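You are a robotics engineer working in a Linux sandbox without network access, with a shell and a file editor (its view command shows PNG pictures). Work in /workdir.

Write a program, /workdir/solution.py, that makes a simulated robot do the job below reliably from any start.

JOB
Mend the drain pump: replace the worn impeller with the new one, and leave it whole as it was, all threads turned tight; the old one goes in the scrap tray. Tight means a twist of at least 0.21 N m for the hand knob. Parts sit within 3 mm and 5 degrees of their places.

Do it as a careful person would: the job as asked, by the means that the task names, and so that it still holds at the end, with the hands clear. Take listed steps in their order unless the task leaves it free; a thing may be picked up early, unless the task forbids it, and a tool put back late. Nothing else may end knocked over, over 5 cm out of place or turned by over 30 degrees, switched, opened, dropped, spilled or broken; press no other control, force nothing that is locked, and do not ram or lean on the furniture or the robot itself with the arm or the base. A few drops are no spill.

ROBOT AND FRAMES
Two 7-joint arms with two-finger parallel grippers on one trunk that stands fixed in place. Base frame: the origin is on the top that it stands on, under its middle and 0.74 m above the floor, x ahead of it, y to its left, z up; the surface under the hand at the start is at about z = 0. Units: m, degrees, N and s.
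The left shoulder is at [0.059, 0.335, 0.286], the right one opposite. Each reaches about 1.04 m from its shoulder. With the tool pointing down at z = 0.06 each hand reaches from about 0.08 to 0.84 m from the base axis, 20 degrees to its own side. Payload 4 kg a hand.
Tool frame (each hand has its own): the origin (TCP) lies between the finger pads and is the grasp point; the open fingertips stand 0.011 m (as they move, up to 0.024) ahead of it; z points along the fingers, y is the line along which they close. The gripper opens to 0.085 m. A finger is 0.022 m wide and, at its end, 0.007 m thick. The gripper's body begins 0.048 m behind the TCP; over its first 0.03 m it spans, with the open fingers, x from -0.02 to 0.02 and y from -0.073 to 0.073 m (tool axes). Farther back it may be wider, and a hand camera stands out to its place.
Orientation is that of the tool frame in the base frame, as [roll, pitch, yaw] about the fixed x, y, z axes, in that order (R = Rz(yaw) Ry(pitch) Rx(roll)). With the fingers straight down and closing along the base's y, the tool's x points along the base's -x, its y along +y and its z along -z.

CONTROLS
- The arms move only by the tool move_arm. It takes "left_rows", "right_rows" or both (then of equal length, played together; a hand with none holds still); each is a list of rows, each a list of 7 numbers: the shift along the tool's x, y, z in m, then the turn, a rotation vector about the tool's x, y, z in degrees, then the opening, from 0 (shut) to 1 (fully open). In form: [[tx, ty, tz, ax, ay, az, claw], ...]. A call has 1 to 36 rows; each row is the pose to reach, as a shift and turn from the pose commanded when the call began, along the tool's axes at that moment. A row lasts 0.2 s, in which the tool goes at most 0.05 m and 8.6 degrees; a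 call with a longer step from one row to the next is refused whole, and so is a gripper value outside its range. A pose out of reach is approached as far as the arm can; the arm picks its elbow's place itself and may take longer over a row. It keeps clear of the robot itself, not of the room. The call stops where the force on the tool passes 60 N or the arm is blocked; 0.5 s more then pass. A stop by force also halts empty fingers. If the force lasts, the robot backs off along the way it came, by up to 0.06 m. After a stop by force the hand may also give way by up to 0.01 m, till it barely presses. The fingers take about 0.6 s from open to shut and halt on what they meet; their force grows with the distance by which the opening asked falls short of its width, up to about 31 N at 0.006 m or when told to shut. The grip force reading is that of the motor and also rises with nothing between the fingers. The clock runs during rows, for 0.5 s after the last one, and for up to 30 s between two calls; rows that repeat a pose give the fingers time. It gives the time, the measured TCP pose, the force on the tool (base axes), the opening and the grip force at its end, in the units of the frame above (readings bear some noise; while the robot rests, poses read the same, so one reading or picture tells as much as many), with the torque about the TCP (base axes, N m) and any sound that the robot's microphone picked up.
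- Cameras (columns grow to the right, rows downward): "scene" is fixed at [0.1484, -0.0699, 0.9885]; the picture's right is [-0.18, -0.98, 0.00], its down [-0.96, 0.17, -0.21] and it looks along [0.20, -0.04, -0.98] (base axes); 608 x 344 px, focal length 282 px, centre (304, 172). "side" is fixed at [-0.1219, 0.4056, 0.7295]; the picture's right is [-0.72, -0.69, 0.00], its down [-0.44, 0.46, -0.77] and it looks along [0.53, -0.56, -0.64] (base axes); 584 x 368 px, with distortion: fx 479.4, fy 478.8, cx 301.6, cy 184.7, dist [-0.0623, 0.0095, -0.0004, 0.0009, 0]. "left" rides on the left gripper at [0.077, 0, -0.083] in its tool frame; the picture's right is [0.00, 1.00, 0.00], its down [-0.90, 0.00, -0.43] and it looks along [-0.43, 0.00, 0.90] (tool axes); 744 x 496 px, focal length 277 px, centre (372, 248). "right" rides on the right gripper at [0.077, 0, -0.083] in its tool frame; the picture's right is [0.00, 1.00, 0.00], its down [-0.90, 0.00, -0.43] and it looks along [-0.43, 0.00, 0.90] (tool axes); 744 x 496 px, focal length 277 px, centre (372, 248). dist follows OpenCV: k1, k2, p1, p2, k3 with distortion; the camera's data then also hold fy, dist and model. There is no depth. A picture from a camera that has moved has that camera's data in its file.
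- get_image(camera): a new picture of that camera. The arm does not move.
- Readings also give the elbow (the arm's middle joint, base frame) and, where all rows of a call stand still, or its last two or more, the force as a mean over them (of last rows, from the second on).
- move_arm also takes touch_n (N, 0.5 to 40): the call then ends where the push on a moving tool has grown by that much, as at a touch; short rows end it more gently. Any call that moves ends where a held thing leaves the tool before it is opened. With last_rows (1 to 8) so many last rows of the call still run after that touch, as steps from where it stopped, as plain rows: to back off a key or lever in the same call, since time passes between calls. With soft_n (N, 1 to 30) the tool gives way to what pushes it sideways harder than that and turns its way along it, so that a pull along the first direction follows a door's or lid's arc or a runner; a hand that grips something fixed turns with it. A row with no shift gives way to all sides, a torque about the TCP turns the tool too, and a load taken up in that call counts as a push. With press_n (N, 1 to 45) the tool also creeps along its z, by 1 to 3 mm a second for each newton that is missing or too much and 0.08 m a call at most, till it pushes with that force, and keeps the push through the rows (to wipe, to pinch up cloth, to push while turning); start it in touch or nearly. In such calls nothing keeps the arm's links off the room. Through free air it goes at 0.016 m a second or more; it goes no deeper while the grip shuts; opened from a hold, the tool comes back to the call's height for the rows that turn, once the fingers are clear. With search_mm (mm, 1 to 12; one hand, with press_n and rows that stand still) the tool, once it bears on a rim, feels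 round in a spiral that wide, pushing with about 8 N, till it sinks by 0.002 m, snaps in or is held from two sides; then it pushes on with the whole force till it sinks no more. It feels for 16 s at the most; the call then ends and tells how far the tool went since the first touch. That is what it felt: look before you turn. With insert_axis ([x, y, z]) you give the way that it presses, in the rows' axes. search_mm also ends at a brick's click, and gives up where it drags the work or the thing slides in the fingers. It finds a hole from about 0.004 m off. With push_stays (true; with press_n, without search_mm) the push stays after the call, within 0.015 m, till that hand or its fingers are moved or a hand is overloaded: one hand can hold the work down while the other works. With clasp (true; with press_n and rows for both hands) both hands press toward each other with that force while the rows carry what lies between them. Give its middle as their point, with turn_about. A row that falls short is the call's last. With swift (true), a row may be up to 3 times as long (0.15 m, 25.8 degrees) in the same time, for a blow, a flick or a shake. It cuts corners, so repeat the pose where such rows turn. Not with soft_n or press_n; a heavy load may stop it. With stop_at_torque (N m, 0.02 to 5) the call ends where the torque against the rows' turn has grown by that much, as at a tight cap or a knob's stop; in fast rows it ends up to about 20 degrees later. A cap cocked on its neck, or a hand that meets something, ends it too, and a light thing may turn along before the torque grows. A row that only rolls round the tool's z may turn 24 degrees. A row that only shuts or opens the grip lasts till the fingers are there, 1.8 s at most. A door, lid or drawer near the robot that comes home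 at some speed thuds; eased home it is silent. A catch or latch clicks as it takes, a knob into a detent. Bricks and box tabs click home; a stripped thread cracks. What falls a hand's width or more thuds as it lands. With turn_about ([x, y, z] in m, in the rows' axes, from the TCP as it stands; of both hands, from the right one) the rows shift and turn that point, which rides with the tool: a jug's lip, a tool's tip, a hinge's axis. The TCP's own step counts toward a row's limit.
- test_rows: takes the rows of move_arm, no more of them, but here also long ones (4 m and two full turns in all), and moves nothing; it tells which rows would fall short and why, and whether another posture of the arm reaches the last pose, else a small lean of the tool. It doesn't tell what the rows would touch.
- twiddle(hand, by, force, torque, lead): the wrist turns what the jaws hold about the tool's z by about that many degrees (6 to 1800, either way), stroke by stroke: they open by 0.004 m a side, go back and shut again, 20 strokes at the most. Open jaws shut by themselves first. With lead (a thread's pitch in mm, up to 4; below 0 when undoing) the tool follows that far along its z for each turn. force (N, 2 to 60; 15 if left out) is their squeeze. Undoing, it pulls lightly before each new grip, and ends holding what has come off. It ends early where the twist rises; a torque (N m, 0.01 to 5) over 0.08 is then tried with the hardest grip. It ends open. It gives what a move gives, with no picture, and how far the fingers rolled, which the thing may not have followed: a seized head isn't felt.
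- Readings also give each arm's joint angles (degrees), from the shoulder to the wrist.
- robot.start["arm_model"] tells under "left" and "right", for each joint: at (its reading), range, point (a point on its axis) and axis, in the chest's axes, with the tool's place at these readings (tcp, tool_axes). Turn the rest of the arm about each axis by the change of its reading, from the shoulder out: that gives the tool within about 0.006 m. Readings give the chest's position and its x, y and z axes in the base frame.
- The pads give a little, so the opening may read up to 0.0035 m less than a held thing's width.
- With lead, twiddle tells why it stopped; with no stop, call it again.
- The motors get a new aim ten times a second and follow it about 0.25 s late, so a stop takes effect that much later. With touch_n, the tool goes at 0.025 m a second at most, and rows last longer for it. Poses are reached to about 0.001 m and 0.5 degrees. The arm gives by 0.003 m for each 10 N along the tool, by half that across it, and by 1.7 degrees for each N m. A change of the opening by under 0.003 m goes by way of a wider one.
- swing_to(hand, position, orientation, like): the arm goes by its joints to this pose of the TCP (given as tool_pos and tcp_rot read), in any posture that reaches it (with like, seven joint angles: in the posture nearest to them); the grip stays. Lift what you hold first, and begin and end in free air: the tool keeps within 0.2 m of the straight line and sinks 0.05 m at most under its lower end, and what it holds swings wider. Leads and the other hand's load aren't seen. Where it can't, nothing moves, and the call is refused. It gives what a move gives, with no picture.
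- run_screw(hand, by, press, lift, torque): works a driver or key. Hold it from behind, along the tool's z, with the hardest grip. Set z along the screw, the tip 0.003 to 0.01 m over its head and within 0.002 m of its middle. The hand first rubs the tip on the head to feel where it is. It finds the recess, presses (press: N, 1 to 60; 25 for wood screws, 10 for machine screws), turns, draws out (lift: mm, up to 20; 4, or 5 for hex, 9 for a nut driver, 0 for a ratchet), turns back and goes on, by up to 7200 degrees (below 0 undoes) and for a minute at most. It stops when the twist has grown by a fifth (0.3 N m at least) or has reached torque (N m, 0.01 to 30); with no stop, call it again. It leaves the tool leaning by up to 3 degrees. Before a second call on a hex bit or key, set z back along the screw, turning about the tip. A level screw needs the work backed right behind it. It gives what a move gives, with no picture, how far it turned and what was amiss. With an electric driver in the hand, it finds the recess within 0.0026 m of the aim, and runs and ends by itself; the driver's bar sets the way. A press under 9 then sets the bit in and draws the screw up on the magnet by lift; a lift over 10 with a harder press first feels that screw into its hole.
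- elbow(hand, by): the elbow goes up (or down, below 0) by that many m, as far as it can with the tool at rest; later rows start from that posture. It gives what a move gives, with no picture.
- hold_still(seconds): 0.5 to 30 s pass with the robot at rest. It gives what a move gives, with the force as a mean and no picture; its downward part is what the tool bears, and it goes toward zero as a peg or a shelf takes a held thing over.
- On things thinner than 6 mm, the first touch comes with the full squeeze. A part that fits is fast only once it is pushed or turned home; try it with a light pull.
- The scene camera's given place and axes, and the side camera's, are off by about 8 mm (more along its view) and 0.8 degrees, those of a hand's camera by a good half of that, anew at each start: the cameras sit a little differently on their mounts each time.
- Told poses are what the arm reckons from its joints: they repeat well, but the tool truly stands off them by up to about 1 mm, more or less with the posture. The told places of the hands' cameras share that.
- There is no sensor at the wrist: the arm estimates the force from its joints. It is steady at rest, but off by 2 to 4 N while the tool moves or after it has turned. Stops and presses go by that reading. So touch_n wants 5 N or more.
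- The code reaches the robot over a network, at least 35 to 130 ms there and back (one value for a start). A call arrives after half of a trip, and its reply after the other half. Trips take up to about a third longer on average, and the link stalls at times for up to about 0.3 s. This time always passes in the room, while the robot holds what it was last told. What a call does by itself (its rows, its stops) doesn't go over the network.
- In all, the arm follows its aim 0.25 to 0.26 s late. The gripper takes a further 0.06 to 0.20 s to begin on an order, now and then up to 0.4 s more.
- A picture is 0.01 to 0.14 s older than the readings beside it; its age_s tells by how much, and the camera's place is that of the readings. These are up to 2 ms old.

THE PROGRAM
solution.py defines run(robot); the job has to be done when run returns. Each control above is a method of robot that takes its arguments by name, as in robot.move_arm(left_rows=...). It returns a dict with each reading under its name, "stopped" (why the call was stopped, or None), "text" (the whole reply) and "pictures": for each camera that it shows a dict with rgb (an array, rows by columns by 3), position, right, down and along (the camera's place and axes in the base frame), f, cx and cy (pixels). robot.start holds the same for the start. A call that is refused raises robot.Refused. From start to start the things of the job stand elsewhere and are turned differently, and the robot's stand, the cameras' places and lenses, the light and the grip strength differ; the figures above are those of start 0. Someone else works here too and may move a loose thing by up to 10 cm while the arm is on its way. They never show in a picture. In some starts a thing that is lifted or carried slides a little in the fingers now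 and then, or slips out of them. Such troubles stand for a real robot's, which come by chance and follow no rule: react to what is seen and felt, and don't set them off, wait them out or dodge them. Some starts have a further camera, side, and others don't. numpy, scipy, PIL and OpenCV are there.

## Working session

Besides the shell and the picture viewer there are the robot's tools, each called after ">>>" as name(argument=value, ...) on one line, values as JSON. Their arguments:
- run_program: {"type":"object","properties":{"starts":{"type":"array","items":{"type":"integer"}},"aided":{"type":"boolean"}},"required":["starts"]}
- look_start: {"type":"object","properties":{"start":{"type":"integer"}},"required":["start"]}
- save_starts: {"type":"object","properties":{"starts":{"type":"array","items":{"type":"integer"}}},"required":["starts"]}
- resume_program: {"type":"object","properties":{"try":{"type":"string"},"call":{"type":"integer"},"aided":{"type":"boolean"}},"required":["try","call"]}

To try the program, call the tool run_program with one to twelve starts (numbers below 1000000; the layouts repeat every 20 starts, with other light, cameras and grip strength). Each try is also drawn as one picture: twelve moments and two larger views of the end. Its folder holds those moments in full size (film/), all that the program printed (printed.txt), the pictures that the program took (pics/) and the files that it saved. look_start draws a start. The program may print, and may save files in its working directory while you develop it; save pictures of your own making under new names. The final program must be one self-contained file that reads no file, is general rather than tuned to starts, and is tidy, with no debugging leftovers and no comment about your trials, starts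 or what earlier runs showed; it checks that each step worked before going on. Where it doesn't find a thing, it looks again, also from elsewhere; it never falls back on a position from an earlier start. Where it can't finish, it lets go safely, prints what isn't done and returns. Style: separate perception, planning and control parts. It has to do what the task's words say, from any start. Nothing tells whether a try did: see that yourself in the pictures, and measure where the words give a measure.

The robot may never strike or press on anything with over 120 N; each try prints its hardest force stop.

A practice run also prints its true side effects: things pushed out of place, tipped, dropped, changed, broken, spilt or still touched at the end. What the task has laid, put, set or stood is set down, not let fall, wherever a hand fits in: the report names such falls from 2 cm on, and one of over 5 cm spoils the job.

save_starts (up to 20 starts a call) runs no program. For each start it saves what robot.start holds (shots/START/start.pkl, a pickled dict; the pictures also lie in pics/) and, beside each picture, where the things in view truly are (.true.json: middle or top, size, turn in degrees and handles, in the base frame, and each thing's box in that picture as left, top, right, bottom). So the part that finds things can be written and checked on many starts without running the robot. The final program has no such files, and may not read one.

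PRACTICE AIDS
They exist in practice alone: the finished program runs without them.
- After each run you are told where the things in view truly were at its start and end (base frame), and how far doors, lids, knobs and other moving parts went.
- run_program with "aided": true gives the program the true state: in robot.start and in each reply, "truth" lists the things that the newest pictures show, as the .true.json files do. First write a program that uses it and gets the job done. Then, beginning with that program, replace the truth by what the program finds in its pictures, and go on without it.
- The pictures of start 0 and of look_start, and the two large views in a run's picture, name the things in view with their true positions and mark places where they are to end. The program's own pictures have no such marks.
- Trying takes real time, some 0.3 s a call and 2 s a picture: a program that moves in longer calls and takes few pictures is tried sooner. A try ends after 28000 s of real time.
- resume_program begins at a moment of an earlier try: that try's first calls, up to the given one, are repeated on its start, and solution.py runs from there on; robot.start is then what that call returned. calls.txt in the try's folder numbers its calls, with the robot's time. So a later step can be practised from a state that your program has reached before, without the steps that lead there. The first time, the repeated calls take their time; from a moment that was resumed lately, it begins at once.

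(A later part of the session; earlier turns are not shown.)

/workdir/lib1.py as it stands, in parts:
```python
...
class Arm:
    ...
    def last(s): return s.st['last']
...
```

```bash
cd /workdir; f(){ sed -e "s/'size': \[[^]]*\], //; s/'foot_top_z.*}//; s/M \[[^]]*\]//; s/\"stopped in row.*//" | cut -c1-200; }; head -1 runs/007_start1/log.txt; grep -E "housing" runs/007_start1/log.txt | sed -n 5,10p | f; echo 5; head -2 runs/007_start5/log.txt|f; grep -B1 -A2 -E "over new" runs/007_start5/log.txt | f;  echo 6;  head -1 runs/007_start6/log.txt; grep -E "housing" runs/007_start6/log.txt | sed -n 5,11p | f; echo 9; grep -B1 -A2 -E "over new" runs/007_start9/log.txt | f; echo 13; tail -16 runs/007_start13/log.txt | f; python3 - <<'EOF'
import pickle,numpy as np
for s in (1,4,5,6,7,8,9,10,11,12,13,27):
    D=pickle.load(open(f'runs/007_start{s}/data.pkl','rb')); last={}
    for i,d in enumerate(D):
        for t in d['truth']:
            n=t['name']
            if n in('hand knob','bomba scrap'): continue
            c=np.array(t['centre'])
            if n in last and t['foot_top_z'][0]<0.005 and last[n][2]<0.005 and np.linalg.norm(c-last[n][0])>0.004: print(s,n,last[n][1],'->',i,d['tag'],last[n][0],c,last[n][3],t['yaw'],'tcp',d['pos'])
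            last[n]=(c,(i,d['tag']),t['foot_top_z'][0],t['yaw'])
EOF
```

```text
[array([0.29, 0.22, 0.  ]), array([0.36, 0.22, 0.  ]), array([0.17, 0.17, 0.  ]), array([ 0.28, -0.05,  0.  ])]
  T carried housing 281.2 pump housing rel [-14.5  -0.2 -34.2] yaw -90.0 tilt 0 op 0.0241
  T parked housing 285.4 pump housing rel [-13.9   0.9 -74.2] yaw -90.0 tilt 0 op 0.0496
found {'name': 'pump housing', 'centre': [0.299, -0.056, 0.036], 'yaw': -89.0, 'tilt': 0,  moved 0.03329969989104992
found {'name': 'pump housing', 'centre': [0.34, -0.063, 0.036], 'yaw': -88.0, 'tilt': 0,  moved 0.04154720496068819
found {'name': 'pump housing', 'centre': [0.34, -0.063, 0.036], 'yaw': -88.0, 'tilt': 0,  moved 0.0
  T over housing 345.9 pump housing rel [-13.5  -0.3 -73.8] yaw -88.0 tilt 0 op 0.0408
5
[array([0.26, 0.31, 0.  ]), array([ 0.2 , -0.08,  0.  ]), array([1.40000000e-01, 3.33066907e-16, 0.00000000e+00]), array([ 0.26, -0.01,  0.  ])]
park t 2.4 [0.3301, 0.5497, 0.3799] e [ 0.1 -0.3 -0.1] [-179.9, 0.3, -119.9] F [-0.2, 3.5, 0.2]  op 0.0853 0.1 q [  31   19   96   90  -19   92 -175] []
found {'name': 'new impeller', 'centre': [0.207, 0.273, 0.014], 'yaw': -177.0, 'tilt': 0,  moved 0.0
  T over new 315.8 new impeller rel [ -5.   33.8 -66.7] yaw -177.0 tilt 0 op 0.0305
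grip new t 318.5 [0.2131, 0.2409, 0.0454] e [  6.1 -32.1   3.4] [179.6, 0.2, 175.7] F [-4.8, 0.4, 8.4]  op 0.0 31.7 q [72 53 -5 73  5 54 97] []
  T gripped new 318.5 new impeller rel [ -7.1  16.1 -31.4] yaw -177.0 tilt 0 op 0.0
6
[array([0.15, 0.15, 0.  ]), array([1.40000000e-01, 3.33066907e-16, 0.00000000e+00]), array([ 0.24, -0.02,  0.  ]), array([0.27, 0.31, 0.  ])]
  T carried housing 287.9 pump housing rel [-14.7   0.2 -34.2] yaw -90.0 tilt 0 op 0.024
  T parked housing 292.4 pump housing rel [-14.    1.1 -73.2] yaw -90.0 tilt 0 op 0.0496
found {'name': 'pump housing', 'centre': [0.198, 0.314, 0.036], 'yaw': -92.0, 'tilt': 0,  moved 0.0583146434792472
found {'name': 'pump housing', 'centre': [0.198, 0.314, 0.036], 'yaw': -92.0, 'tilt': 0,  moved 0.0
  T over housing 353.3 pump housing rel [-34.2   1.5 -74.3] yaw -92.0 tilt 0 op 0.0403
grip housing t 356.0 [0.2328, 0.3123, 0.0695] e [21.  -1.2 -0.5] [179.9, -0.2, 177.9] F [-1.8, 0.6, 3.6]  op 0.0 28.5 q [ 70  62 -15  48  14  71  97] []
  T gripped housing 356.0 pump housing rel [-39.8  -0.3 -33.5] yaw -78.0 tilt 0 op 0.0
9
found {'name': 'new impeller', 'centre': [0.346, 0.003, 0.014], 'yaw': 48.0, 'tilt': 0,  moved 0.0
  T over new 328.1 new impeller rel [ 44.5  27.3 -68.2] yaw 50.0 tilt 0 op 0.0308
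grip new t 330.9 [0.3462, 0.0022, 0.0416] e [ 0.2 -0.8 -0.4] [-179.8, 0.0, -41.8] F [-1.8, -0.1, 0.1]  op 0.0 26.1 q [ 83  50  54 109 -53  51 -43] []
  T gripped new 330.9 new impeller rel [ 44.8  27.8 -27.6] yaw 50.0 tilt 0 op 0.0
13
found {'name': 'hand knob', 'centre': [0.211, 0.1, 0.013], 'yaw': -53.0, 'tilt': 0,  moved 0.0009999999999999176
  T over knob 523.7 hand knob rel [ -0.4   0.2 -66.6] yaw -53.0 tilt 0 op 0.0451
grip knob t 526.6 [0.2118, 0.0998, 0.0397] e [ 0.8 -0.2  0.2] [-179.9, 0.1, 91.2] F [6.8, -3.1, 2.3]  op 0.0301 31.6 q [ 59  42 -17 103  19  37   4] []
  T gripped knob 526.6 hand knob rel [  0.2   0.2 -26.7] yaw -54.0 tilt 0 op 0.0301
  T lifted knob 527.7 hand knob rel [  0.6   0.1 -27.5] yaw -54.0 tilt 0 op 0.0301
  T carried knob 534.5 hand knob rel [  0.6   0.  -26.7] yaw 53.0 tilt 0 op 0.0301
fit knob t 536.5 [0.3251, 0.004, 0.1518] e [ 0.1 -0.   0. ] [179.9, 0.0, -161.9] F [-0.4, 0.2, -0.5]  op 0.0301 32.1 q [ 20  34 -46 103  30  56 119] [
  T stuck knob 536.5 hand knob rel [ -0.1   0.  -26.8] yaw 54.0 tilt 0 op 0.0301
search t 553.7 [0.3254, 0.0037, 0.1497] e [0. 0. 0.] [179.5, -0.6, -160.3] F [-4.0, 9.3, 7.2]  op 0.0301 31.8 q [ 20  35 -48 102  30  56 120] ['the right tool went since the first touch: [0.0002, -0.0
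  T in knob 553.7 hand knob rel [ -0.4   0.3 -26.7] yaw 55.0 tilt 0 op 0.0301
pull t 560.5 [0.3249, 0.0045, 0.1486] e [-0.1  0.5 -3.3] [-180.0, 0.1, -90.2] F [3.6, 7.1, 2.6]  op 0.0301 31.4 q [  72   28   30  105  -18   51 -125] []
  T caught 560.5 hand knob rel [  0.1  -0.5 -26.6] yaw 126.0 tilt 0 op 0.0301
lag [0.1, 0.1, 0.0, 0.0, 0.0, 0.1, 0.0, 0.1, 0.3, 0.0, 0.1, 0.3, 0.1, 0.4, 0.2, 0.3, 0.2, 0.3, 0.2, 0.5, 0.2, 0.3, 0.2, 0.3, 0.4] over 128
tight t 667.7 [0.3247, 0.0053, 0.1397] e [-0.3  1.3 -4.4] [180.0, 0.3, -73.6] F [3.8, 9.2, 2.2]  op 0.0304 31.6 q [  65   28   20  105  -12   49 -113] []
open t 669.1 [0.3246, 0.0053, 0.1396] e [-0.4  1.3 -4.5] [-180.0, 0.2, -73.4] F [6.6, -5.6, 0.8]  op 0.0387 0.0 q [  65   28   20  105  -12   49 -113] []
  T tight 670.4 hand knob rel [ -2.3   6.6 -54.9] yaw 144.0 tilt 0 op 0.0387
1 pump housing (34, 'seated new') -> 35 find housing [ 0.266 -0.049  0.036] [ 0.299 -0.056  0.036] -90.0 -89.0 tcp [ 0.2795 -0.0497  0.13  ]
1 pump housing (35, 'find housing') -> 36 find housing [ 0.299 -0.056  0.036] [ 0.34  -0.063  0.036] -89.0 -88.0 tcp [ 0.3135 -0.0551  0.1305]
5 new impeller (29, 'over new') -> 30 gripped new [0.207 0.273 0.014] [0.206 0.257 0.014] -177.0 -177.0 tcp [0.2131 0.2409 0.0454]
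6 pump housing (34, 'seated new') -> 35 find housing [0.256 0.311 0.036] [0.198 0.314 0.036] -90.0 -92.0 tcp [0.2702 0.3105 0.1296]
6 pump housing (37, 'over housing') -> 38 gripped housing [0.198 0.314 0.036] [0.193 0.312 0.036] -92.0 -78.0 tcp [0.2328 0.3123 0.0695]
9 new impeller (28, 'find new') -> 29 over new [0.346 0.003 0.014] [0.391 0.03  0.014] 48.0 50.0 tcp [0.3465 0.0027 0.0822]
```

```bash
cd /workdir; for s in 1 6 7 10; do echo == $s; grep -E "^(fit knob|tight|open|pull|pressed|fit )|T (in knob|caught)" runs/007_start$s/log.txt | tail -18 | sed -e "s/M \[[^]]*\]//; s/\"stopped in row.*/STOP/; s/q \[[^]]*\]//" | cut -c1-150 | if [ $s = 1 ]; then cat; else tail -12 | grep -v -E '^(tight|open)'; fi; done
```

```text
== 1
fit new t 327.2 [0.3249, 0.0999, 0.1066] e [-0.1 -0.1  0. ] [179.8, 0.1, 90.2] F [-0.5, 2.1, 0.0]  op 0.015 38.5  [STOP
pressed t 328.3 [0.3251, 0.1001, 0.1065] e [0.1 0.1 3.9] [-180.0, 0.1, 90.3] F [-1.3, 0.5, 6.9]  op 0.015 38.9  []
fit housing t 359.8 [0.3252, 0.1, 0.1277] e [0.2 0.  2.7] [-180.0, 0.1, 180.0] F [1.2, -0.5, 3.4]  op 0.0241 38.5  []
pressed t 360.8 [0.3253, 0.1002, 0.1276] e [0.3 0.2 3.9] [-179.9, 0.1, 180.0] F [0.9, -1.2, 5.9]  op 0.0241 38.7  []
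fit plate t 387.5 [0.3251, 0.0999, 0.1269] e [ 0.1 -0.1  0. ] [-179.9, 0.1, 90.0] F [-0.2, 0.4, -0.5]  op 0.0439 38.9  [STOP
pressed t 388.5 [0.3251, 0.0999, 0.1269] e [ 0.1 -0.1  4. ] [-179.9, 0.1, 90.0] F [-1.2, -1.7, 6.7]  op 0.0439 39.1  []
fit knob t 408.8 [0.3255, 0.146, 0.1497] e [ 0.5 -0.   0. ] [180.0, 0.0, -162.2] F [1.2, 1.7, 1.9]  op 0.0299 38.9  [STOP
  T in knob 408.8 hand knob rel [ -0.5   0.  -27.7] yaw 53.0 tilt 0 op 0.0299
pull t 415.7 [0.325, 0.1461, 0.149] e [ 0.   0.1 -2.9] [-180.0, 0.1, -90.2] F [-0.2, 5.4, -7.3]  op 0.0299 38.6  []
  T caught 415.7 hand knob rel [  0.   -0.1 -27. ] yaw 125.0 tilt 0 op 0.0299
tight t 526.9 [0.3247, 0.1458, 0.1439] e [-0.3 -0.2 -0.2] [179.9, 0.1, -73.9] F [0.1, 4.4, -0.9]  op 0.0299 38.6  []
open t 528.5 [0.3247, 0.1457, 0.144] e [-0.3 -0.3 -0.1] [179.9, 0.1, -73.9] F [-0.5, 3.8, 0.0]  op 0.0388 0.0  []
fit knob t 550.1 [0.3246, 0.0539, 0.1496] e [-0.4 -0.1  0. ] [-180.0, 0.1, -162.3] F [-0.5, -1.2, 0.2]  op 0.0299 38.8  [STOP
  T in knob 550.1 hand knob rel [  0.4   0.1 -27.6] yaw 54.0 tilt 0 op 0.0299
pull t 557.2 [0.3251, 0.0533, 0.1487] e [ 0.1 -0.7 -3.1] [-180.0, 0.1, -90.0] F [-0.9, 4.0, -7.7]  op 0.0299 38.9  []
  T caught 557.2 hand knob rel [ -0.1   0.7 -26.7] yaw 126.0 tilt 0 op 0.0299
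tight t 656.9 [0.325, 0.0541, 0.1438] e [ 0.   0.1 -0.2] [-179.8, -0.1, 39.3] F [-2.4, 3.0, -1.6]  op 0.0316 38.7  []
open t 658.8 [0.325, 0.0541, 0.1436] e [ 0.   0.1 -0.4] [-179.8, -0.1, 38.1] F [-3.0, 2.9, -0.7]  op 0.0388 0.1  []
== 6
fit knob t 421.7 [0.2753, 0.1962, 0.1506] e [0.3 0.2 0. ] [-179.9, 0.0, -161.8] F [0.2, 0.2, 1.3]  op 0.0301 38.5  [STOP
  T in knob 421.7 hand knob rel [ -0.3  -0.2 -28.6] yaw 54.0 tilt 0 op 0.0301
pull t 428.9 [0.275, 0.1964, 0.1501] e [ 0.   0.4 -2.7] [-179.9, 0.1, -90.0] F [3.4, 0.7, -5.5]  op 0.0301 39.0  []
  T caught 428.9 hand knob rel [  0.   -0.4 -28.1] yaw 126.0 tilt 0 op 0.0301
fit knob t 555.8 [0.275, 0.1041, 0.1539] e [0.  0.1 0. ] [-179.9, -0.1, -162.0] F [0.2, -0.3, 1.6]  op 0.0301 39.0  [STOP
  T in knob 573.1 hand knob rel [ -0.3  -0.2 -31.4] yaw 52.0 tilt 0 op 0.0301
pull t 580.2 [0.2751, 0.1041, 0.1524] e [ 0.1  0.1 -3.2] [-180.0, 0.3, -88.8] F [-4.5, 4.8, -4.6]  op 0.0301 39.5  []
  T caught 580.2 hand knob rel [ -0.1  -0.1 -30.4] yaw 127.0 tilt 0 op 0.0301
== 7
fit knob t 398.0 [0.3248, 0.1465, 0.1502] e [-0.2  0.5  0. ] [179.9, 0.2, -162.1] F [0.2, -0.9, 0.3]  op 0.03 34.9  [STOP
  T in knob 398.0 hand knob rel [  0.2  -0.5 -28.2] yaw 53.0 tilt 0 op 0.03
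pull t 404.9 [0.3243, 0.1472, 0.1493] e [-0.7  1.2 -3.1] [-179.9, 0.2, -90.1] F [2.5, 5.3, -4.7]  op 0.03 34.7  []
  T caught 404.9 hand knob rel [  0.7  -1.2 -27.3] yaw 125.0 tilt 0 op 0.03
fit knob t 534.7 [0.3248, 0.0544, 0.1495] e [-0.2  0.4  0. ] [179.9, -0.2, -161.8] F [-0.6, 1.3, 1.1]  op 0.03 34.3  [STOP
  T in knob 534.7 hand knob rel [  0.2  -0.4 -27.5] yaw 54.0 tilt 0 op 0.03
pull t 541.6 [0.3245, 0.0549, 0.1486] e [-0.5  0.9 -3.1] [-179.9, 0.1, -90.1] F [0.4, 6.8, -6.4]  op 0.03 34.7  []
  T caught 541.6 hand knob rel [  0.5  -0.9 -26.6] yaw 126.0 tilt 0 op 0.03
== 10
fit knob t 394.3 [0.225, 0.1962, 0.1491] e [0.  0.2 2.6] [-179.8, 0.0, -162.2] F [0.2, -0.3, 5.1]  op 0.0299 41.7  []
  T in knob 394.3 hand knob rel [  0.   -0.2 -27.1] yaw 54.0 tilt 0 op 0.0299
pull t 401.2 [0.2248, 0.196, 0.1482] e [-0.2  0.  -3.1] [-179.9, 0.0, -89.8] F [-2.1, 5.0, -4.5]  op 0.0299 41.3  []
  T caught 401.2 hand knob rel [  0.2   0.  -26.2] yaw 127.0 tilt 0 op 0.0299
fit knob t 531.1 [0.2255, 0.1039, 0.1496] e [ 0.5 -0.1  3.1] [179.8, 0.0, -161.8] F [1.0, 1.0, 4.9]  op 0.0299 41.9  []
  T in knob 531.1 hand knob rel [ -0.5   0.1 -27.6] yaw 55.0 tilt 0 op 0.0299
pull t 538.0 [0.2248, 0.1044, 0.1487] e [-0.2  0.4 -3.1] [-180.0, 0.2, -90.2] F [0.6, 7.7, -4.3]  op 0.0299 42.1  []
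  T caught 538.0 hand knob rel [  0.2  -0.4 -26.7] yaw 126.0 tilt 0 op 0.0299
```

```bash
cd /workdir && ls && cat lib1.py && cat e6.py && ls runs
```

```text
e1.py
e2.py
e3.py
e4.py
e5.py
e6.py
lib0.py
lib1.py
mont.py
pics
runs
shots
solution.py
start0
v
import numpy as np, cv2, pickle
from scipy.spatial.transform import Rotation as Rot

def Rz(a): return Rot.from_euler('z', a, degrees=True).as_matrix()
def down(yaw=0.0, tilt=0.0, side=0.0):
    R0 = np.diag([-1.0, 1.0, -1.0])
    return Rz(yaw) @ Rot.from_euler('yx', [-tilt, side], degrees=True).as_matrix() @ R0

class Arm:
    def __init__(s, robot, hand, st):
        s.r, s.h, s.st = robot, hand, st
        s.claw = min(1.0, st['last'][hand+'_opening']/0.085)
        s.sync(); s.yaw=np.degrees(np.arctan2(-s.R[0,1],s.R[1,1])); s.tilt=0
    def sync(s): s.cp, s.cR = s.pos, s.R
    @property
    def last(s): return s.st['last']
    @property
    def pos(s): return np.array(s.last[s.h+'_tool_pos'])
    @property
    def R(s): return Rot.from_euler('xyz', s.last[s.h+'_tcp_rot'], degrees=True).as_matrix()
    @property
    def opening(s): return s.last[s.h+'_opening']
    @property
    def force(s): return np.array(s.last[s.h+'_force'])
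    @property
    def q(s): return np.array(s.last[s.h+'_joint angles'])
    def call(s, name, **kw):
        res = getattr(s.r, name)(**kw)
        s.st['last'] = res
        return res
    def rows(s, rows, **kw):
        res = s.call('move_arm', **{s.h+'_rows': [[float(v) for v in r] for r in rows]}, **kw)
        if res['stopped'] or 'press_n' in kw or 'soft_n' in kw: s.sync()
        else:
            r=np.array(rows[-1],float)
            s.cp = s.cp + s.cR@r[:3]; s.cR = s.cR@Rot.from_rotvec(r[3:6],degrees=True).as_matrix()
        return res
    def play(s, poses, **kw):
        for i in range(0,len(poses),36):
            rows=[[*(s.cR.T@(p-s.cp)), *Rot.from_matrix(s.cR.T@R).as_rotvec(degrees=True), c] for p,R,c in poses[i:i+36]]
            res=s.rows(rows, **kw)
            if res['stopped']: break
        return res
    def goto(s, p=None, yaw=None, tilt=0, w=None, step=0.04, turn=8.0, hold=0, **kw):
        if w is not None: s.claw = min(1,w/0.085)
        p = s.cp if p is None else np.array(p, float)
        yaw = s.yaw if yaw is None else yaw
        n = max(1, int(np.ceil(max(np.linalg.norm(p-s.cp)/step, np.hypot(yaw-s.yaw,tilt-s.tilt)/turn)-1e-6)))
        poses=[(s.cp+(p-s.cp)*k/n, down(s.yaw+(yaw-s.yaw)*k/n, s.tilt+(tilt-s.tilt)*k/n), s.claw) for k in range(1,n+1)]
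        poses+=[poses[-1]]*hold
        s.yaw,s.tilt=yaw,tilt
        res=s.play(poses, **kw)
        if res['stopped']:
            y=np.degrees(np.arctan2(-s.R[0,1],s.R[1,1])); s.yaw=yaw+(y-yaw+180)%360-180
        return res
    def grip(s, w, n=1):
        s.claw = min(1,w/0.085)
        return s.rows([[0,0,0,0,0,0,s.claw]]*n)
    def say(s, tag=''):
        l = s.last; h = s.h
        extra = [x for x in l['text'].split('\n') if not x.startswith(('left','right','chest','t:'))]
        print(tag, 't', l['t'], l[h+'_tool_pos'], 'e',np.round((s.pos-s.cp)*1000,1), l[h+'_tcp_rot'], 'F', l[h+'_force'], 'M', l[h+'_moment'], 'op', l[h+'_opening'], l[h+'_gripper_force'], 'q', np.round(s.q).astype(int), extra)
    def pic(s, show=(), cam=None):
        res = s.r.get_image(camera=cam or s.h)
        s.st['truth']=res.get('truth')
        for t in res.get('truth') or []:
            if any(n in t['name'] for n in show): print('   T',t)
        return res['pictures'][cam or s.h]
def thing(truth,name):
    return [t for t in truth if t['name']==name]
def roll(A, dyaw, dz=0.0):
    q=A.q.copy(); ax=A.r.start['arm_model'][A.h] if 'arm_model' in A.r.start else None
    q[6]+= (-dyaw if A.h=='left' else dyaw)
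    A.yaw+=dyaw; R=down(A.yaw); p=A.cp+[0,0,dz]
    res=A.call('swing_to',hand=A.h,position=[float(v) for v in p],orientation=[float(v) for v in Rot.from_matrix(R).as_euler('xyz',degrees=True)],like=[float(v) for v in q])
    A.cp,A.cR=p,R
    return res
def spots(truth,c):
    obs=[(np.array(thing(truth,'new impeller')[0]['centre'][:2]),0.03),(np.array(thing(truth,'scrap tray')[0]['centre'][:2]),0.08),(c[:2],0.085)]
    out=[]
    for r in (0.03,0.03,0.07,0.055):
        best=None
        for x in np.arange(0.16,c[0]+0.02,0.01):
            for y in np.arange(c[1]-0.25,c[1]+0.3,0.01):
                p=np.array([x,y])
                if all(np.linalg.norm(p-o)>ro+r+0.02 for o,ro in obs) and np.hypot(x-.06,y-.335)>0.2:
                    d=np.linalg.norm(p-c[:2]-[0,0.03])
                    if best is None or d<best[0]: best=(d,p)
        obs.append((best[1],r)); out.append(np.r_[best[1],0])
    return out
LAY=[[0.588, -0.029], [0.516, 0.133], [0.517, -0.029], [0.54, 0.045], [0.602, 0.091], [0.472, 0.176], [0.499, 0.233], [0.599, 0.102], [0.499, 0.248], [0.541, 0.135], [0.443, 0.208], [0.575, 0.176], [0.521, 0.111], [0.573, 0.104], [0.518, 0.213], [0.592, 0.211], [0.585, 0.153], [0.592, -0.098], [0.621, 0.08], [0.555, 0.198]]
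def layout(truth):
    return int(np.argmin(np.linalg.norm(np.array(LAY)-thing(truth,'leaflet')[0]['centre'][:2],axis=1)))
import json, sys
def run(robot):
    log=open('log.txt','w'); so=sys.stdout; sys.stdout=log
    try: job(robot)
    except Exception as e:
        import traceback; traceback.print_exc(file=log); print('EXC',repr(e),file=so)
    finally: sys.stdout=so; log.close(); pickle.dump(DATA,open('data.pkl','wb'))
DATA=[]
def job(robot):
    st={'last':robot.start}
    L,Rr=Arm(robot,'left',st),Arm(robot,'right',st)
    tr=robot.start['truth']
    c=np.array(thing(tr,'clamp plate')[0]['centre']); c[2]=0
    A,B=Rr,L
    obs=[(np.array(thing(tr,'new impeller')[0]['centre'][:2]),0.03),(np.array(thing(tr,'scrap tray')[0]['centre'][:2]),0.075),(c[:2],0.09)]
    S=[]
    for r in (0.065,0.05,0.02,0.02):
        best=None
        for x in np.arange(0.14,c[0]+0.04,0.01):
            for y in np.arange(-0.4,0.4,0.01):
                p=np.array([x,y])
                m=min(np.linalg.norm(p-o)-ro-r-0.015 for o,ro in obs)
                if 0.27<np.hypot(x-.06,y+.335)<0.68 and np.hypot(x-.06,y-.335)>0.19:
                    d=np.linalg.norm(p-c[:2])+100*max(0,-m)
                    if best is None or d<best[0]: best=(d,p)
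        obs.append((best[1],r)); S.append(np.r_[best[1],0])
    S=[S[2],S[3],S[0],S[1]]; print(S)
    def pic(tag,show=()):
        p=A.pic(); 
        for t in st['truth']:
            if any(n in t['name'] for n in show) and np.linalg.norm(np.array(t['centre'])[:2]-A.pos[:2])<(0.04 if 'knob' in t['name'] else 1):
                print('  T',tag,A.last['t'],t['name'],'rel',np.round((np.array(t['centre'])-A.pos)*1000,1),'yaw',t['yaw'],'tilt',t['tilt'],'op',A.opening)
        DATA.append(dict(tag=tag,cam={k:v for k,v in p.items() if k!='rgb'},pos=A.pos,R=A.R,op=A.opening,truth=st['truth'],hand=A.h))
    def Z(p,z): return np.array([p[0],p[1],z])
    def touch(p,z,step=0.002,n=5):
        R=A.cR; y=A.yaw; r=A.goto(Z(p,z),step=step,touch_n=n)
        if r['stopped']: A.cp=Z(p,A.pos[2]); A.cR=R; A.yaw=y
    def fly(p,z,yaw=None,w=None,hi=0.2):
        for q,kw in ((Z(A.cp,hi),{}),(Z(p,hi),dict(yaw=yaw,w=w)),(Z(p,z),{})):
            r=A.goto(q,**kw)
            if r['stopped']:
                A.say('STOP'); A.call('hold_still',seconds=2); A.say('hold'); pic('stop'); A.sync(); A.goto(Z(A.cp,0.25),w=0.085); pic('dropped'); print(st['truth']); raise RuntimeError(r['stopped'])
    def put(name,p,z,yaw,w):
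        pic('lifted '+name,[name]); fly(p,z+0.012,yaw); pic('carried '+name,[name]); touch(p,z-0.006); A.say('set'); A.grip(w); A.goto(Z(p,z+0.04)); pic('parked '+name,[name])
    def find(name,near,z,yaw):
        for i in range(3):
            fly(near,z+0.06,yaw,w=0.085); pic('find '+name)
            t=min([t for t in st['truth'] if name in t['name'] and t['centre'][2]<0.06],key=lambda t:np.linalg.norm(np.array(t['centre'][:2])-near[:2]))
            p=np.array(t['centre'])
            if name=='housing': p=p+Rz(t['yaw']+90)@[0.0138,0,0]
            d=np.linalg.norm(p[:2]-near[:2]); print('found',t,'moved',d)
            near=p
            if d<0.02: return p,t['yaw']
    def take(name,p,z,yaw,w):
        A.goto(Z(p,z+0.04),yaw=yaw,w=w); pic('over '+name,[name]); A.goto(Z(p,z),step=0.01); A.grip(0); A.say('grip '+name); pic('gripped '+name,[name])
    B.goto([0.33,0.55,0.38],yaw=60); B.say('park')
    for p in ((0.25,0.15),(0.28,-0.12)):
        A.goto(Z(p,0.33)); pic('overview')
    for yaw,tilt,o in ((0,0,(0,0,0.17)),(0,-25,(0.035,0,0.17)),(-90,0,(0,0,0.18)),(-180,0,(0,0,0.17)),(-270,0,(0,0,0.18))):
        A.goto(c+o,yaw=yaw,tilt=tilt); pic('calib')
    A.say('calib')
    K=(c+[0,0.046,0],c-[0,0.046,0])
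    for n,k in enumerate(K):
        z=0.143
        fly(k,0.17,-270,w=0.039); A.goto(Z(k,z),step=0.01)
        for i in range(10):
            A.grip(0)
            if i>=7: A.goto(Z(k,z+0.002))
            A.goto(yaw=18 if i!=7 else -90,turn=12); z+=0.0008
            if i>=7:
                A.goto(Z(k,z+0.003)); A.say('pull')
                if A.pos[2]>z+0.002: break
            A.goto(Z(k,z),w=0.039); A.goto(yaw=-270,turn=12)
        A.goto(Z(k,z+0.03),step=0.005)
        put('knob',S[n],0.0395,-90,0.045)
    fly(c,0.17,-90,w=0.058); take('plate',c,0.126,-90,0.058); A.goto(Z(c,0.17),step=0.005); put('plate',S[2],0.026,-90,0.058)
    fly(c,0.17,0,w=0.04); take('housing',c,0.128,0,0.04); A.goto(Z(c,0.18),step=0.005); put('housing',S[3],0.07,0,0.05)
    fly(c,0.15,-90,w=0.03); take('worn',c,0.106,-90,0.03); A.goto(Z(c,0.14),step=0.004)
    A.pic(cam='scene'); t=np.array((thing(st['truth'],'scrap tray') or thing(tr,'scrap tray'))[0]['centre'])
    put('worn',t,0.046,-90,0.04)
    def fit(name,p,z,yaw,w,above):
        A.goto(Z(A.cp,A.cp[2]+0.03),step=0.01); pic('lifted '+name,[name]); fly(p,z+above,yaw); A.goto(hold=1); pic('carried '+name,[name])
        touch(p,z-0.003,n=6); A.say('fit '+name); 
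        if A.pos[2]>z+0.0012:
            pic('stuck '+name,[name]); R=A.cR
            A.rows([[0,0,0,0,0,0,0]]*5,press_n=10,search_mm=3); A.say('search')
        pic('in '+name,[name])
        if name=='knob': return
        A.goto(Z(A.cp,A.pos[2]-0.004),hold=1); A.say('pressed'); A.goto(Z(A.cp,A.pos[2])); A.grip(w); A.goto(Z(p,z+0.04),step=0.01); pic('seated '+name,[name])
    p,y=find('new',np.array(thing(tr,'new impeller')[0]['centre']),0.042,0)
    yaw=(y+45)%90-45-(90 if p[1]>c[1] and p[0]>c[0] else 0)-(180 if p[1]<=c[1] and p[0]>c[0] else 0)
    take('new',p,0.042,yaw,0.03); fit('new',c,0.106,-90,0.03,0.025)
    p,y=find('housing',S[3],0.07,0); take('housing',p,0.07,(y+90+270)%360-270,0.04); fit('housing',c,0.128,0,0.04,0.04)
    p,y=find('plate',S[2],0.026,-90); take('plate',p,0.026,y%180-180,0.058); fit('plate',c,0.126,-90,0.058,0.036)
    for n,k in enumerate(K):
        p,y=find('knob',S[n],0.0395,-90); take('knob',p,0.0395,(y+90+18)%36-18-90,0.045); fit('knob',k,0.1495,18,0.039,0.012)
        z=A.pos[2]; A.goto(Z(k,z-0.0015))
        for i in range(7):
            A.goto(yaw=-270,turn=12); z-=0.0008
            if i==0:
                A.goto(Z(k,z+0.003)); A.say('pull'); pic('caught',['knob'])
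                if A.pos[2]>z+0.002: raise RuntimeError('not caught')
            A.goto(Z(k,z),w=0.039); A.goto(yaw=18,turn=12); A.grip(0)
        A.goto(yaw=18-72,turn=12); lag=[]
        for j in range(25):
            A.goto(yaw=A.yaw-8); lag.append(round(float((A.last['right_tcp_rot'][2]-A.yaw)%360-180),1))
            if len(lag)>3 and min(lag[-2:])>np.median(lag[:3])+0.8: break
        print('lag',lag, 'over',72+8*len(lag)-144); A.say('tight'); A.grip(0.039); A.say('open'); A.goto(Z(k,0.18),step=0.01); pic('tight',['knob'])
    fly(c,0.18,0,w=0.085); pic('end')
002_start0
003_start0
004_start0
004_start1
004_start2
005_start0
005_start2
005_start9
006_start20
006_start21
006_start22
006_start23
006_start24
006_start27
007_start1
007_start10
007_start11
007_start12
007_start13
007_start27
007_start4
007_start5
007_start6
007_start7
007_start8
007_start9
```

View /workdir/start0/pics/000_left.png

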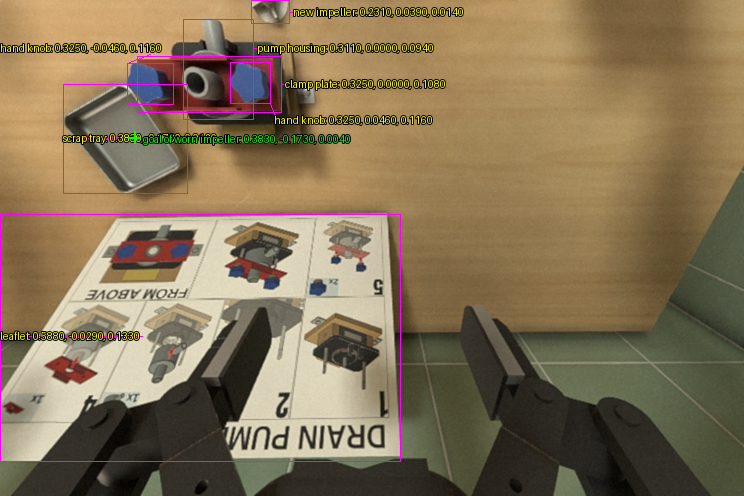

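```bash
cd /workdir && cat mont.py && python3 -c "
import pickle
d=pickle.load(open('runs/007_start4/data.pkl','rb'))
for i,e in enumerate(d): print(i,e['tag'],e['pos'].round(3),e['op'])
print(d[2]['truth'])
print(d[2]['cam'])
"; ls runs/007_start4/pics | head -20; ls runs/007_start4
```

```text
import sys
from PIL import Image, ImageDraw
# usage: mont.py out cols rot crop(x0,y0,x1,y1 or -) scale files...
out,cols,rot,crop,sc=sys.argv[1:6]; fs=sys.argv[6:]
cols=int(cols); sc=float(sc); ims=[]
for f in fs:
    im=Image.open(f).convert('RGB')
    if crop!='-': im=im.crop(tuple(map(int,crop.split(','))))
    if int(rot): im=im.rotate(int(rot),expand=True)
    if sc!=1: im=im.resize((int(im.width*sc),int(im.height*sc)),Image.LANCZOS)
    ImageDraw.Draw(im).text((3,3),'/'.join(f.split('/')[-3:]),fill=(255,255,0))
    ims.append(im)
w=max(i.width for i in ims);h=max(i.height for i in ims)
W=Image.new('RGB',(w*cols,h*((len(ims)+cols-1)//cols)))
for k,i in enumerate(ims): W.paste(i,(w*(k%cols),h*(k//cols)))
W.save(out)
0 overview [0.25 0.15 0.33] 0.0852
1 overview [ 0.28 -0.12  0.33] 0.0852
2 calib [0.325 0.05  0.171] 0.0852
3 calib [0.36  0.05  0.169] 0.0852
4 calib [0.325 0.051 0.18 ] 0.0852
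5 calib [0.325 0.05  0.17 ] 0.0852
6 calib [0.325 0.051 0.18 ] 0.0852
7 lifted knob [0.325 0.097 0.179] 0.03
8 carried knob [0.361 0.169 0.051] 0.03
9 parked knob [0.36 0.17 0.08] 0.0448
10 lifted knob [0.325 0.004 0.18 ] 0.0304
11 carried knob [0.21  0.1   0.051] 0.0304
12 parked knob [0.21 0.1  0.08] 0.0448
13 over plate [0.325 0.05  0.166] 0.058
14 gripped plate [0.325 0.05  0.126] 0.044
15 lifted plate [0.325 0.05  0.17 ] 0.044
16 carried plate [ 0.17  -0.02   0.038] 0.044
17 parked plate [ 0.17  -0.02   0.066] 0.058
18 over housing [0.325 0.05  0.168] 0.04
19 gripped housing [0.325 0.05  0.128] 0.024
20 lifted housing [0.325 0.05  0.18 ] 0.024
21 carried housing [0.24  0.18  0.082] 0.024
22 parked housing [0.24 0.18 0.11] 0.05
23 over worn [0.325 0.05  0.146] 0.0296
24 gripped worn [0.325 0.05  0.106] 0.0148
25 lifted worn [0.325 0.05  0.14 ] 0.0148
26 carried worn [ 0.389 -0.093  0.058] 0.0148
27 parked worn [ 0.39  -0.093  0.086] 0.0404
28 find new [0.42  0.09  0.102] 0.0848
29 over new [0.42  0.09  0.082] 0.0304
30 gripped new [0.42  0.09  0.042] 0.0148
31 lifted new [0.42  0.09  0.072] 0.0148
32 carried new [0.325 0.05  0.131] 0.0148
33 in new [0.325 0.05  0.106] 0.0148
34 seated new [0.325 0.05  0.146] 0.03
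35 find housing [0.24  0.181 0.13 ] 0.0852
36 over housing [0.24 0.18 0.11] 0.0404
37 gripped housing [0.24 0.18 0.07] 0.024
38 lifted housing [0.24  0.18  0.101] 0.024
39 carried housing [0.325 0.05  0.168] 0.024
40 in housing [0.325 0.05  0.128] 0.024
41 seated housing [0.326 0.05  0.168] 0.04
42 find plate [ 0.17  -0.02   0.086] 0.0852
43 over plate [ 0.17  -0.02   0.066] 0.058
44 gripped plate [ 0.17  -0.02   0.026] 0.044
45 lifted plate [ 0.17  -0.02   0.056] 0.044
46 carried plate [0.325 0.05  0.162] 0.044
47 in plate [0.326 0.05  0.126] 0.044
48 seated plate [0.325 0.05  0.167] 0.058
49 find knob [0.36  0.171 0.101] 0.0852
50 over knob [0.361 0.171 0.079] 0.0452
51 gripped knob [0.361 0.17  0.04 ] 0.03
52 lifted knob [0.362 0.171 0.07 ] 0.03
53 carried knob [0.325 0.096 0.161] 0.03
54 in knob [0.325 0.096 0.149] 0.03
55 caught [0.325 0.096 0.149] 0.03
56 tight [0.325 0.096 0.18 ] 0.0388
57 find knob [0.21 0.1  0.1 ] 0.0852
58 over knob [0.21 0.1  0.08] 0.0452
59 gripped knob [0.21 0.1  0.04] 0.03
60 lifted knob [0.21 0.1  0.07] 0.03
61 carried knob [0.325 0.004 0.161] 0.03
62 in knob [0.325 0.004 0.15 ] 0.03
63 caught [0.325 0.004 0.15 ] 0.03
64 tight [0.325 0.004 0.18 ] 0.0392
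65 end [0.326 0.05  0.181] 0.0848
[{'name': 'new impeller', 'centre': [0.42, 0.09, 0.014], 'size': [0.042, 0.042, 0.028], 'yaw': 167.0, 'tilt': 0, 'foot_top_z': [0.0, 0.028]}, {'name': 'pump housing', 'centre': [0.311, 0.05, 0.094], 'size': [0.058, 0.085, 0.072], 'yaw': -90.0, 'tilt': 0, 'foot_top_z': [0.058, 0.13]}, {'name': 'clamp plate', 'centre': [0.325, 0.05, 0.108], 'size': [0.128, 0.044, 0.016], 'yaw': -90.0, 'tilt': 0, 'foot_top_z': [0.1, 0.116]}, {'name': 'hand knob', 'centre': [0.325, 0.096, 0.116], 'size': [0.032, 0.03, 0.025], 'yaw': -90.0, 'tilt': 0, 'foot_top_z': [0.104, 0.129]}, {'name': 'hand knob', 'centre': [0.325, 0.004, 0.116], 'size': [0.032, 0.03, 0.025], 'yaw': -90.0, 'tilt': 0, 'foot_top_z': [0.104, 0.129]}, {'name': 'bomba scrap', 'top': [0.389, -0.093, 0.004], 'size': [0.104, 0.104], 'yaw': 151.0}, {'name': 'scrap tray', 'centre': [0.389, -0.093, 0.012], 'size': [0.11, 0.11, 0.024], 'yaw': 151.0, 'tilt': 0, 'foot_top_z': [0.0, 0.024]}, {'name': 'leaflet', 'centre': [0.602, 0.091, 0.133], 'size': [0.42, 0.193, 0.265], 'yaw': -92.0, 'tilt': 0, 'foot_top_z': [0.0, 0.265]}]
{'position': array([0.2484, 0.0486, 0.2542]), 'right': array([ 1.6e-03,  1.0e+00, -3.0e-04]), 'down': array([ 0.9021, -0.0012,  0.4315]), 'along': array([ 4.315e-01, -9.000e-04, -9.021e-01]), 'f': 277.0, 'cx': 372.0, 'cy': 248.0, 'age_s': 0.091}
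000_left.json
000_left.png
000_right.json
000_right.png
000_scene.json
000_scene.png
000_side.json
000_side.png
004_right.json
004_right.png
006_right.json
006_right.png
008_right.json
008_right.png
011_right.json
011_right.png
013_right.json
013_right.png
016_right.json
016_right.png
calls.txt
data.pkl
film
film.png
log.txt
pics
printed.txt
solution.py
```

```bash
cd /workdir && cat > ds.py <<'E'
import pickle,glob,numpy as np,cv2
def load(run):
    d=pickle.load(open(f'/workdir/runs/{run}/data.pkl','rb'))
    fs=[f for f in sorted(glob.glob(f'/workdir/runs/{run}/pics/*_right.png')) if '/000_' not in f]
    for e,f in zip(d,fs): e['file']=f
    return d
def pic(e):
    p=dict(e['cam']); p['rgb']=cv2.imread(e['file'])[:,:,::-1].copy(); return p
RUNS=['007_start%d'%i for i in (1,4,5,6,7,8,9,10,11,12,13,27)]
if __name__=='__main__':
    import sys
    d=load(sys.argv[1]); print(' '.join(d[int(i)]['file'] for i in sys.argv[2:]))
E
python3 mont.py v/a.png 2 0 - 1 $(python3 ds.py 007_start4 0 1 2 3 4 5); python3 mont.py v/b.png 3 0 172,60,572,400 1.3 $(python3 ds.py 007_start4 27 28 29 30 32 34 35 39 41)
```

```text
(no output)
```

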